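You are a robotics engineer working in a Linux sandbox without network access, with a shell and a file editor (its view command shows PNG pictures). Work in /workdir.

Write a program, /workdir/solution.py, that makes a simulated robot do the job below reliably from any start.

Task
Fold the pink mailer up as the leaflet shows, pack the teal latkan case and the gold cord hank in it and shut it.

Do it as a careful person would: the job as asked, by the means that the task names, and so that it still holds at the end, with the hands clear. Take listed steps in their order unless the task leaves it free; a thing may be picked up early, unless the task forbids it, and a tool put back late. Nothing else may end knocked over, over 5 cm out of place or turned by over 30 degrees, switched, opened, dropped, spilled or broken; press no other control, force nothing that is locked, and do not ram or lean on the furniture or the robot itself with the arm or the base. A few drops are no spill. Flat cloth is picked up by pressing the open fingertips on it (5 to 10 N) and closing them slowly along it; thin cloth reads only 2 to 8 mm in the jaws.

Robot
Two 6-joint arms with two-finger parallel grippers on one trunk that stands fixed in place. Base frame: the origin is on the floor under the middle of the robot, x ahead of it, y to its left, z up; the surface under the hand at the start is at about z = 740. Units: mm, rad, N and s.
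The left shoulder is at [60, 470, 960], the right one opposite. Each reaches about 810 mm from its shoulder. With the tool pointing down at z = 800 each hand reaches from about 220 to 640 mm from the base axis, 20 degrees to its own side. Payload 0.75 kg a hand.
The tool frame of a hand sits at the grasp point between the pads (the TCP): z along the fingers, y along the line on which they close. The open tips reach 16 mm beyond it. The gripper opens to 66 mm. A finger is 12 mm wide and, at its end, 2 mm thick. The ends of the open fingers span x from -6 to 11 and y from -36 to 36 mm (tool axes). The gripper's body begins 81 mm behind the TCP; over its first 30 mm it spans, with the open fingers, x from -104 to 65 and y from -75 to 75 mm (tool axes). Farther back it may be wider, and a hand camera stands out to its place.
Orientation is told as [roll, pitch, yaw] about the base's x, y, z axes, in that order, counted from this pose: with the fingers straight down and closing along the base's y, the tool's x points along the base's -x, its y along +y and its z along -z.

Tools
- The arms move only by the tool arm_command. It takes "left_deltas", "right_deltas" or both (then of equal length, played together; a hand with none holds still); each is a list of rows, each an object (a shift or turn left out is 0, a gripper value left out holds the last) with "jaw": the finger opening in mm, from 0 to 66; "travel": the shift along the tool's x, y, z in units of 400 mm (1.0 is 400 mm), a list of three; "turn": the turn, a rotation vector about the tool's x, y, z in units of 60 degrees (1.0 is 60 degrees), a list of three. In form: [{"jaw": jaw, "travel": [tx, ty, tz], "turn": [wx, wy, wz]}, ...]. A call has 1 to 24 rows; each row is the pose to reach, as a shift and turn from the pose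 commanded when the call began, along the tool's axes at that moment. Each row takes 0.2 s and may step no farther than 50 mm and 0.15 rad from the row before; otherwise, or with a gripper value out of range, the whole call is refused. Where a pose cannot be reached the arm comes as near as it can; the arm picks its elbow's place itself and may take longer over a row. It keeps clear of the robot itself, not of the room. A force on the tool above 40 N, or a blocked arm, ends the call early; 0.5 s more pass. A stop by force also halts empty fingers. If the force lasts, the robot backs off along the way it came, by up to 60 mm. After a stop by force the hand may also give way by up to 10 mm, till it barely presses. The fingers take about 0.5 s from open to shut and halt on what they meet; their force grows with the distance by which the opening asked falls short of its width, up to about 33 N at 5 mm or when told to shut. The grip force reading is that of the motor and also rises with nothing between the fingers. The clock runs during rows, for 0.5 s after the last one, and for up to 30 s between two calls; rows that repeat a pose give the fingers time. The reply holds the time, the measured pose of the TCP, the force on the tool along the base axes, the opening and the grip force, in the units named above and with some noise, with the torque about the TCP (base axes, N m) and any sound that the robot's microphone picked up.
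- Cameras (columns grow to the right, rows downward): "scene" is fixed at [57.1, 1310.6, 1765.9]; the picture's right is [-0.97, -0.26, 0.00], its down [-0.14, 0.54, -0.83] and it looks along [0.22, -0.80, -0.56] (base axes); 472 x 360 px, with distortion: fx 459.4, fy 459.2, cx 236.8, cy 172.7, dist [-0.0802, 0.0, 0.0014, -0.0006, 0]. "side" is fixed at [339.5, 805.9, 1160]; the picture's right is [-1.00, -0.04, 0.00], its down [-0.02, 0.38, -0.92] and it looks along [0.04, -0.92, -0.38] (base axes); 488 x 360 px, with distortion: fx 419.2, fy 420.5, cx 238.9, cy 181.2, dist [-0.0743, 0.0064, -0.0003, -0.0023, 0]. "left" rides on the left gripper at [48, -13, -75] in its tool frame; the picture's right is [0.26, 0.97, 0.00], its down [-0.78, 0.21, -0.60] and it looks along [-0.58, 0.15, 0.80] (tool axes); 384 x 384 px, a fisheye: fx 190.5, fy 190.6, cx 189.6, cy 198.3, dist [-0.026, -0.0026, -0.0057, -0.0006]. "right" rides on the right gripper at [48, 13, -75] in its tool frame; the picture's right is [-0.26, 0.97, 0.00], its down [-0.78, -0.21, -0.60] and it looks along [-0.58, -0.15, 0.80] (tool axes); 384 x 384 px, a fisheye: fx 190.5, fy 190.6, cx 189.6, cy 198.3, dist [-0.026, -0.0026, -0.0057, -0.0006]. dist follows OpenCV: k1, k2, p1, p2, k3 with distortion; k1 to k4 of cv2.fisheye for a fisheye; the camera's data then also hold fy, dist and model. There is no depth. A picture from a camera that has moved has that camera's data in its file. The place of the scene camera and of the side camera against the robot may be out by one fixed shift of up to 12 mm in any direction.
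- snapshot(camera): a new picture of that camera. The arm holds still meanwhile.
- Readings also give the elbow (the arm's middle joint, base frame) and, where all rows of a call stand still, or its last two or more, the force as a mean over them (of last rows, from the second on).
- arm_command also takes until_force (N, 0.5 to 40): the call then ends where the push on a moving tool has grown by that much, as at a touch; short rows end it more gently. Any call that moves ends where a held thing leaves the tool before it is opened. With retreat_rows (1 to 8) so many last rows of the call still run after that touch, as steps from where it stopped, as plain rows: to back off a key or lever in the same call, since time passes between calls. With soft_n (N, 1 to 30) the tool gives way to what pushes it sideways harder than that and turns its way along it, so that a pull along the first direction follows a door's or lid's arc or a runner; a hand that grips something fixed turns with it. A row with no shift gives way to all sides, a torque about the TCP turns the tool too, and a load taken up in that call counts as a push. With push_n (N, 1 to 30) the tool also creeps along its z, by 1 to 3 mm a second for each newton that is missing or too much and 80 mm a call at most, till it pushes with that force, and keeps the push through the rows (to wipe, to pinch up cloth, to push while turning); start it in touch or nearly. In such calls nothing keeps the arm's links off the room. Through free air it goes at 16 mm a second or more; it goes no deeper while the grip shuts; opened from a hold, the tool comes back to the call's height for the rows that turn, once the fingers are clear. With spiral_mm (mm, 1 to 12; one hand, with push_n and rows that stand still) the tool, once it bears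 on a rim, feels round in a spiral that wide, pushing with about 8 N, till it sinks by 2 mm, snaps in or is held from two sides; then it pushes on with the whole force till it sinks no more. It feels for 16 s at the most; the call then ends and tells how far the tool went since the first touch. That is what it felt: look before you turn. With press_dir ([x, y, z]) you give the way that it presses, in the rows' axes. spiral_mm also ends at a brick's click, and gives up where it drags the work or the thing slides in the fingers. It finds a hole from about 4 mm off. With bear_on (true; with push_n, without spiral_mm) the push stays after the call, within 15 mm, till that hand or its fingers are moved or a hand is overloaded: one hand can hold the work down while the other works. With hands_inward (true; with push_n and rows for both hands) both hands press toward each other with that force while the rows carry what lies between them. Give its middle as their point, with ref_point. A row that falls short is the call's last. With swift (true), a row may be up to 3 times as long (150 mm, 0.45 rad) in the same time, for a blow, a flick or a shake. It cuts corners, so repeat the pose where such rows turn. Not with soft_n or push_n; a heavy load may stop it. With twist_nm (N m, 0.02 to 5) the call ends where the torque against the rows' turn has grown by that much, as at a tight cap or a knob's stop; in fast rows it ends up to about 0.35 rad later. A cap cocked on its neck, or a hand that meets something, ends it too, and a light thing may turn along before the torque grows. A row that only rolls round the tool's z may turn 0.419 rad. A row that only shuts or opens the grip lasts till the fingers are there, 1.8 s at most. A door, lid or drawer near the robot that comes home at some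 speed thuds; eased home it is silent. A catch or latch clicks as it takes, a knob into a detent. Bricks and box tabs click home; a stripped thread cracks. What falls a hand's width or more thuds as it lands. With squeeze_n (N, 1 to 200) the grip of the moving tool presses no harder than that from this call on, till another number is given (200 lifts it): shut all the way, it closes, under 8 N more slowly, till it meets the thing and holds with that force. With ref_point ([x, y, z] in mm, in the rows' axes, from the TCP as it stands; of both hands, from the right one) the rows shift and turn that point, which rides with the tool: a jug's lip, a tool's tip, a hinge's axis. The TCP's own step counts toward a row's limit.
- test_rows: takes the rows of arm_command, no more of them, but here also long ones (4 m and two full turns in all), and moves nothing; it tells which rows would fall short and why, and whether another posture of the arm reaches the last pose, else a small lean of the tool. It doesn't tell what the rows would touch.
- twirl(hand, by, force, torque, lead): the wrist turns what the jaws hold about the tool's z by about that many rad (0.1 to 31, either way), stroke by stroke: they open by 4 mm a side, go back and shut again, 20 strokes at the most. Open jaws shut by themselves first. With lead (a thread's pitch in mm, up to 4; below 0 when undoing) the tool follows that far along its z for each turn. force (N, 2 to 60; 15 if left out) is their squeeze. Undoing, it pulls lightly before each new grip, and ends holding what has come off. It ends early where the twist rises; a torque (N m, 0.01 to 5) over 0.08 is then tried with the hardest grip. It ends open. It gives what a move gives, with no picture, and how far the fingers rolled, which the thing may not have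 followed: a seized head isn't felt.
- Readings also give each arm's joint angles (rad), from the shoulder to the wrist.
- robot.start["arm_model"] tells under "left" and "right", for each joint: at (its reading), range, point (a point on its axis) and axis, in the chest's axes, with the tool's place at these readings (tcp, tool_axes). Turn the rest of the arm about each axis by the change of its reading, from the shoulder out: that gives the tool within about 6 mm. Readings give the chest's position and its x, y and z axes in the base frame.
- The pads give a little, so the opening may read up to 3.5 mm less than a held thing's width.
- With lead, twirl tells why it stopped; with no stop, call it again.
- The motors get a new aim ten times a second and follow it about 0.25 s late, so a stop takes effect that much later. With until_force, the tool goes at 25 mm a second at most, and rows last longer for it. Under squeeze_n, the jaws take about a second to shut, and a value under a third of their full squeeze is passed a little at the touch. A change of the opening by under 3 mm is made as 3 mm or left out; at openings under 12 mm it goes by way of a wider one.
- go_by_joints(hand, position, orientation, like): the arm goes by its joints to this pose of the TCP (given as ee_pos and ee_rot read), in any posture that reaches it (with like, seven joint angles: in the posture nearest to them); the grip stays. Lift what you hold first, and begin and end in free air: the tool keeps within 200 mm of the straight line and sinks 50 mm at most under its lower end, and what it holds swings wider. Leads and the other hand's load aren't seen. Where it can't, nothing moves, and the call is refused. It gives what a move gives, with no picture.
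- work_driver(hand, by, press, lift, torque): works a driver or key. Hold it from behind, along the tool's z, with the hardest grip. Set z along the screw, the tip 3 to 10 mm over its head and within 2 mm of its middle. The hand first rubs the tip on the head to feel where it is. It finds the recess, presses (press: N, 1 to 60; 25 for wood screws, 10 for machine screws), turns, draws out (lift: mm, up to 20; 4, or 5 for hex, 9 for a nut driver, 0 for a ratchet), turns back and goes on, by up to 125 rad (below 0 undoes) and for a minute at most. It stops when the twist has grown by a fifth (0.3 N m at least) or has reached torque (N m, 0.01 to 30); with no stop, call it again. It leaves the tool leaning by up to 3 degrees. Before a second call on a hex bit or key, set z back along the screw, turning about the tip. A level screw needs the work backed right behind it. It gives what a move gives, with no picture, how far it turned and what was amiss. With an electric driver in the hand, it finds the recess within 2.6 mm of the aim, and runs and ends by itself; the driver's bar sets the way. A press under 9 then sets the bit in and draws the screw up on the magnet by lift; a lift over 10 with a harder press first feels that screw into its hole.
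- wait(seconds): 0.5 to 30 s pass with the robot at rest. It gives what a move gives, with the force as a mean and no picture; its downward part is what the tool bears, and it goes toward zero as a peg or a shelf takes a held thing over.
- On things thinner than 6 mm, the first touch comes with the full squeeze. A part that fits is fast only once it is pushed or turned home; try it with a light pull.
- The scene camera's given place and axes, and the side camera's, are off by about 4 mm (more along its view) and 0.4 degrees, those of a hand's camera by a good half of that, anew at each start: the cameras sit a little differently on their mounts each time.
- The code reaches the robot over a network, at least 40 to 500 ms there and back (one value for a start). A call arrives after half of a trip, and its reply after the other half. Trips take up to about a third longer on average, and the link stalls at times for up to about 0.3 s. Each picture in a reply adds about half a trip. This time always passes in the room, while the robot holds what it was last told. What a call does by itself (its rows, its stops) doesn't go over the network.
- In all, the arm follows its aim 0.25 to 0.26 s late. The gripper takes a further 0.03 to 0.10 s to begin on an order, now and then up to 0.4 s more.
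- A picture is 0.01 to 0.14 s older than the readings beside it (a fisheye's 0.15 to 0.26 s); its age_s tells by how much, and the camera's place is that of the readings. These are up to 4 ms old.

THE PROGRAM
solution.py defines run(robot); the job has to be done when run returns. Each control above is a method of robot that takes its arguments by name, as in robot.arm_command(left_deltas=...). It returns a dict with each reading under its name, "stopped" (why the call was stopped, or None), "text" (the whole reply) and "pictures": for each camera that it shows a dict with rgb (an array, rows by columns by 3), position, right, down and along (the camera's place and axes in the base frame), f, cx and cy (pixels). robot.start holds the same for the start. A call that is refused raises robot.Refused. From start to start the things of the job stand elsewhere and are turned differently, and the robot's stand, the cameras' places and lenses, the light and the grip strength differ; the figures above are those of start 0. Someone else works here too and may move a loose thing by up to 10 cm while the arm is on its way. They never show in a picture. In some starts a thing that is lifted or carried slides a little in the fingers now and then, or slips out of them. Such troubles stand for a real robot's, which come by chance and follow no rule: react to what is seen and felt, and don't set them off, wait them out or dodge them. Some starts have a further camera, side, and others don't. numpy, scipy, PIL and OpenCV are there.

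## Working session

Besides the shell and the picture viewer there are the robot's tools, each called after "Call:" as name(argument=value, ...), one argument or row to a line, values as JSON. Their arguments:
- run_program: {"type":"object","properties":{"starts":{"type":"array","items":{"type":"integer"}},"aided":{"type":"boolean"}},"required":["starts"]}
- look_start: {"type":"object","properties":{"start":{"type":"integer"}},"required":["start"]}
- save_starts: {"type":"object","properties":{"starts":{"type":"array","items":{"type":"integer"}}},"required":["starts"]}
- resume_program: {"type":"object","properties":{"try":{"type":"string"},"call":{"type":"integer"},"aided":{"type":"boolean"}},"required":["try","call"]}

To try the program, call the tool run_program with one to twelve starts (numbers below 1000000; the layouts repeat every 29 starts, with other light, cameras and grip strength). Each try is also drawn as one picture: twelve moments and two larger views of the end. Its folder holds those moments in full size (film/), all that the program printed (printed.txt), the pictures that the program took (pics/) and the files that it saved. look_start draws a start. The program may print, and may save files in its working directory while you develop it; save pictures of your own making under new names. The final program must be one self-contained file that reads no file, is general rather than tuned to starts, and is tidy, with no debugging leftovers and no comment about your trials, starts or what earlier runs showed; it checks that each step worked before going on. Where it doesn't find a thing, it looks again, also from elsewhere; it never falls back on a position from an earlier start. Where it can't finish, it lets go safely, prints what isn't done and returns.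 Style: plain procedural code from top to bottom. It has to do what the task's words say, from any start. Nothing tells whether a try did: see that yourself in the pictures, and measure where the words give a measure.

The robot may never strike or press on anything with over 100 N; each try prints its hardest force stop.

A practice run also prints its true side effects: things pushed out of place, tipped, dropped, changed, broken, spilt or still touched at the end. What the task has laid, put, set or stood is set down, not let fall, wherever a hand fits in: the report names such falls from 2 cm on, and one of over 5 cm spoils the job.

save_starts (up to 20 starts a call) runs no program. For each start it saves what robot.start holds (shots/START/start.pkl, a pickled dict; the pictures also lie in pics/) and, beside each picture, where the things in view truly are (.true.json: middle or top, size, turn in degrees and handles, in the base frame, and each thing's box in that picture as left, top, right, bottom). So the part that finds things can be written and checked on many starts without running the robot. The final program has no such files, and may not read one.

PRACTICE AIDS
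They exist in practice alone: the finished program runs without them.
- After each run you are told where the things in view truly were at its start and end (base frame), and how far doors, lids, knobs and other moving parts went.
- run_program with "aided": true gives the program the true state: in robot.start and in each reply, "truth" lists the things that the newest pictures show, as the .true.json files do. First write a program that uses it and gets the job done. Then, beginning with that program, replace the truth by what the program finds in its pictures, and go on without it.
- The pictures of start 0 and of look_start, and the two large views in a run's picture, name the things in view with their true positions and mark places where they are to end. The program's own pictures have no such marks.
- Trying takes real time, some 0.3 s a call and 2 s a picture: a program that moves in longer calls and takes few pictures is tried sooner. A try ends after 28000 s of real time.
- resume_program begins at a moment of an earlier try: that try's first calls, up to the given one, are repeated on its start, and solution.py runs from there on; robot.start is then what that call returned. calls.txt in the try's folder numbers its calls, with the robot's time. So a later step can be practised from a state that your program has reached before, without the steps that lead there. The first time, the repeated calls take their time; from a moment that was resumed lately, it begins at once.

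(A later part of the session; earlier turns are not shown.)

View /workdir/v/m.png

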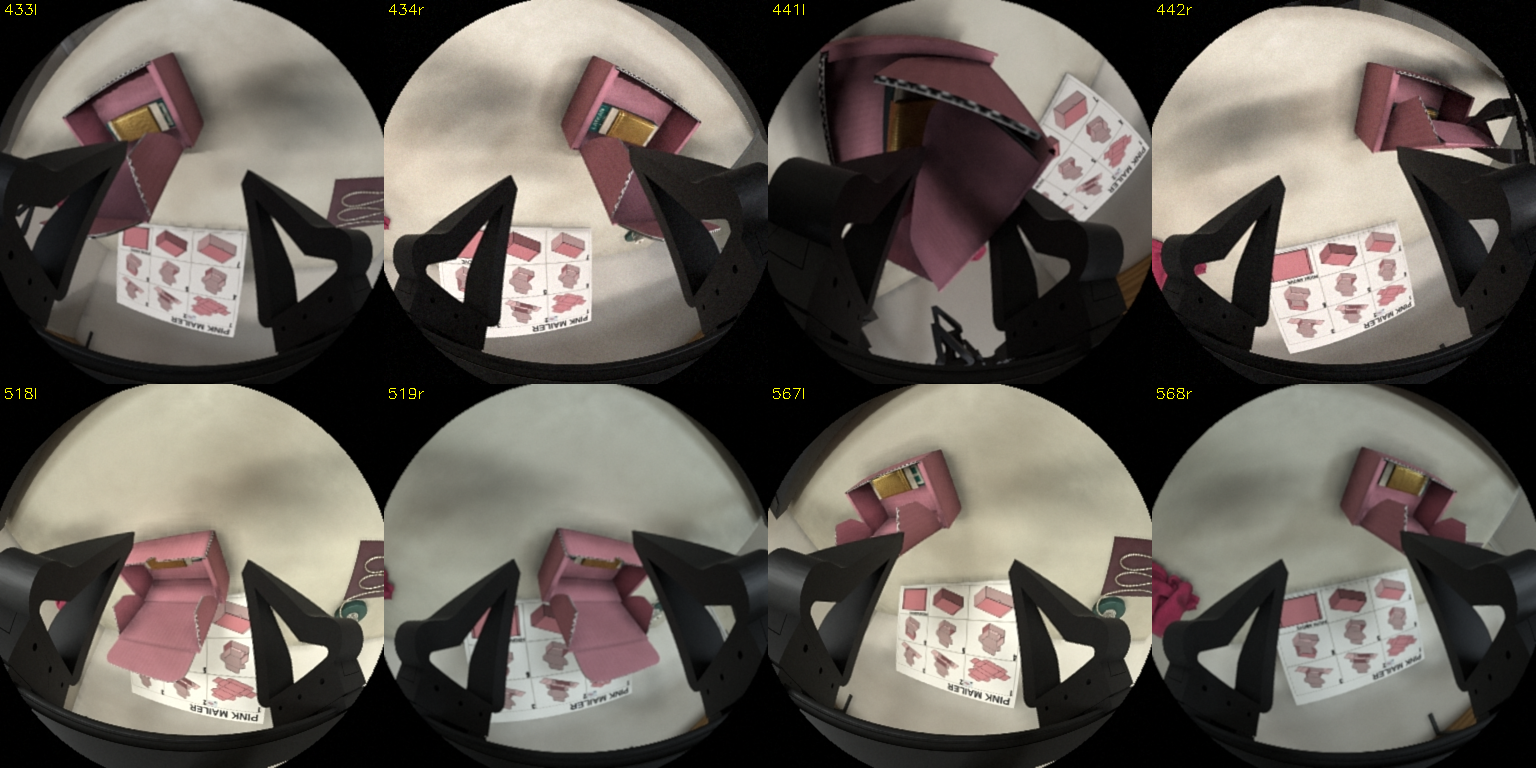

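```bash
cd /workdir && wc src/*.py && cat solution.py
```

```text
   53   184  3415 src/calib.py
  124   640  8143 src/dev.py
  386  1558 26359 src/fold.py
   18    44  1216 src/items.py
   26    73  1305 src/kin.py
   40   107  2530 src/model.py
   74   268  4026 src/motion.py
   96   389  6807 src/track.py
  817  3263 53801 total
import sys; sys.path.insert(0,'/workdir/src')
from fold import *
def run(robot): guarded(job,robot)
```

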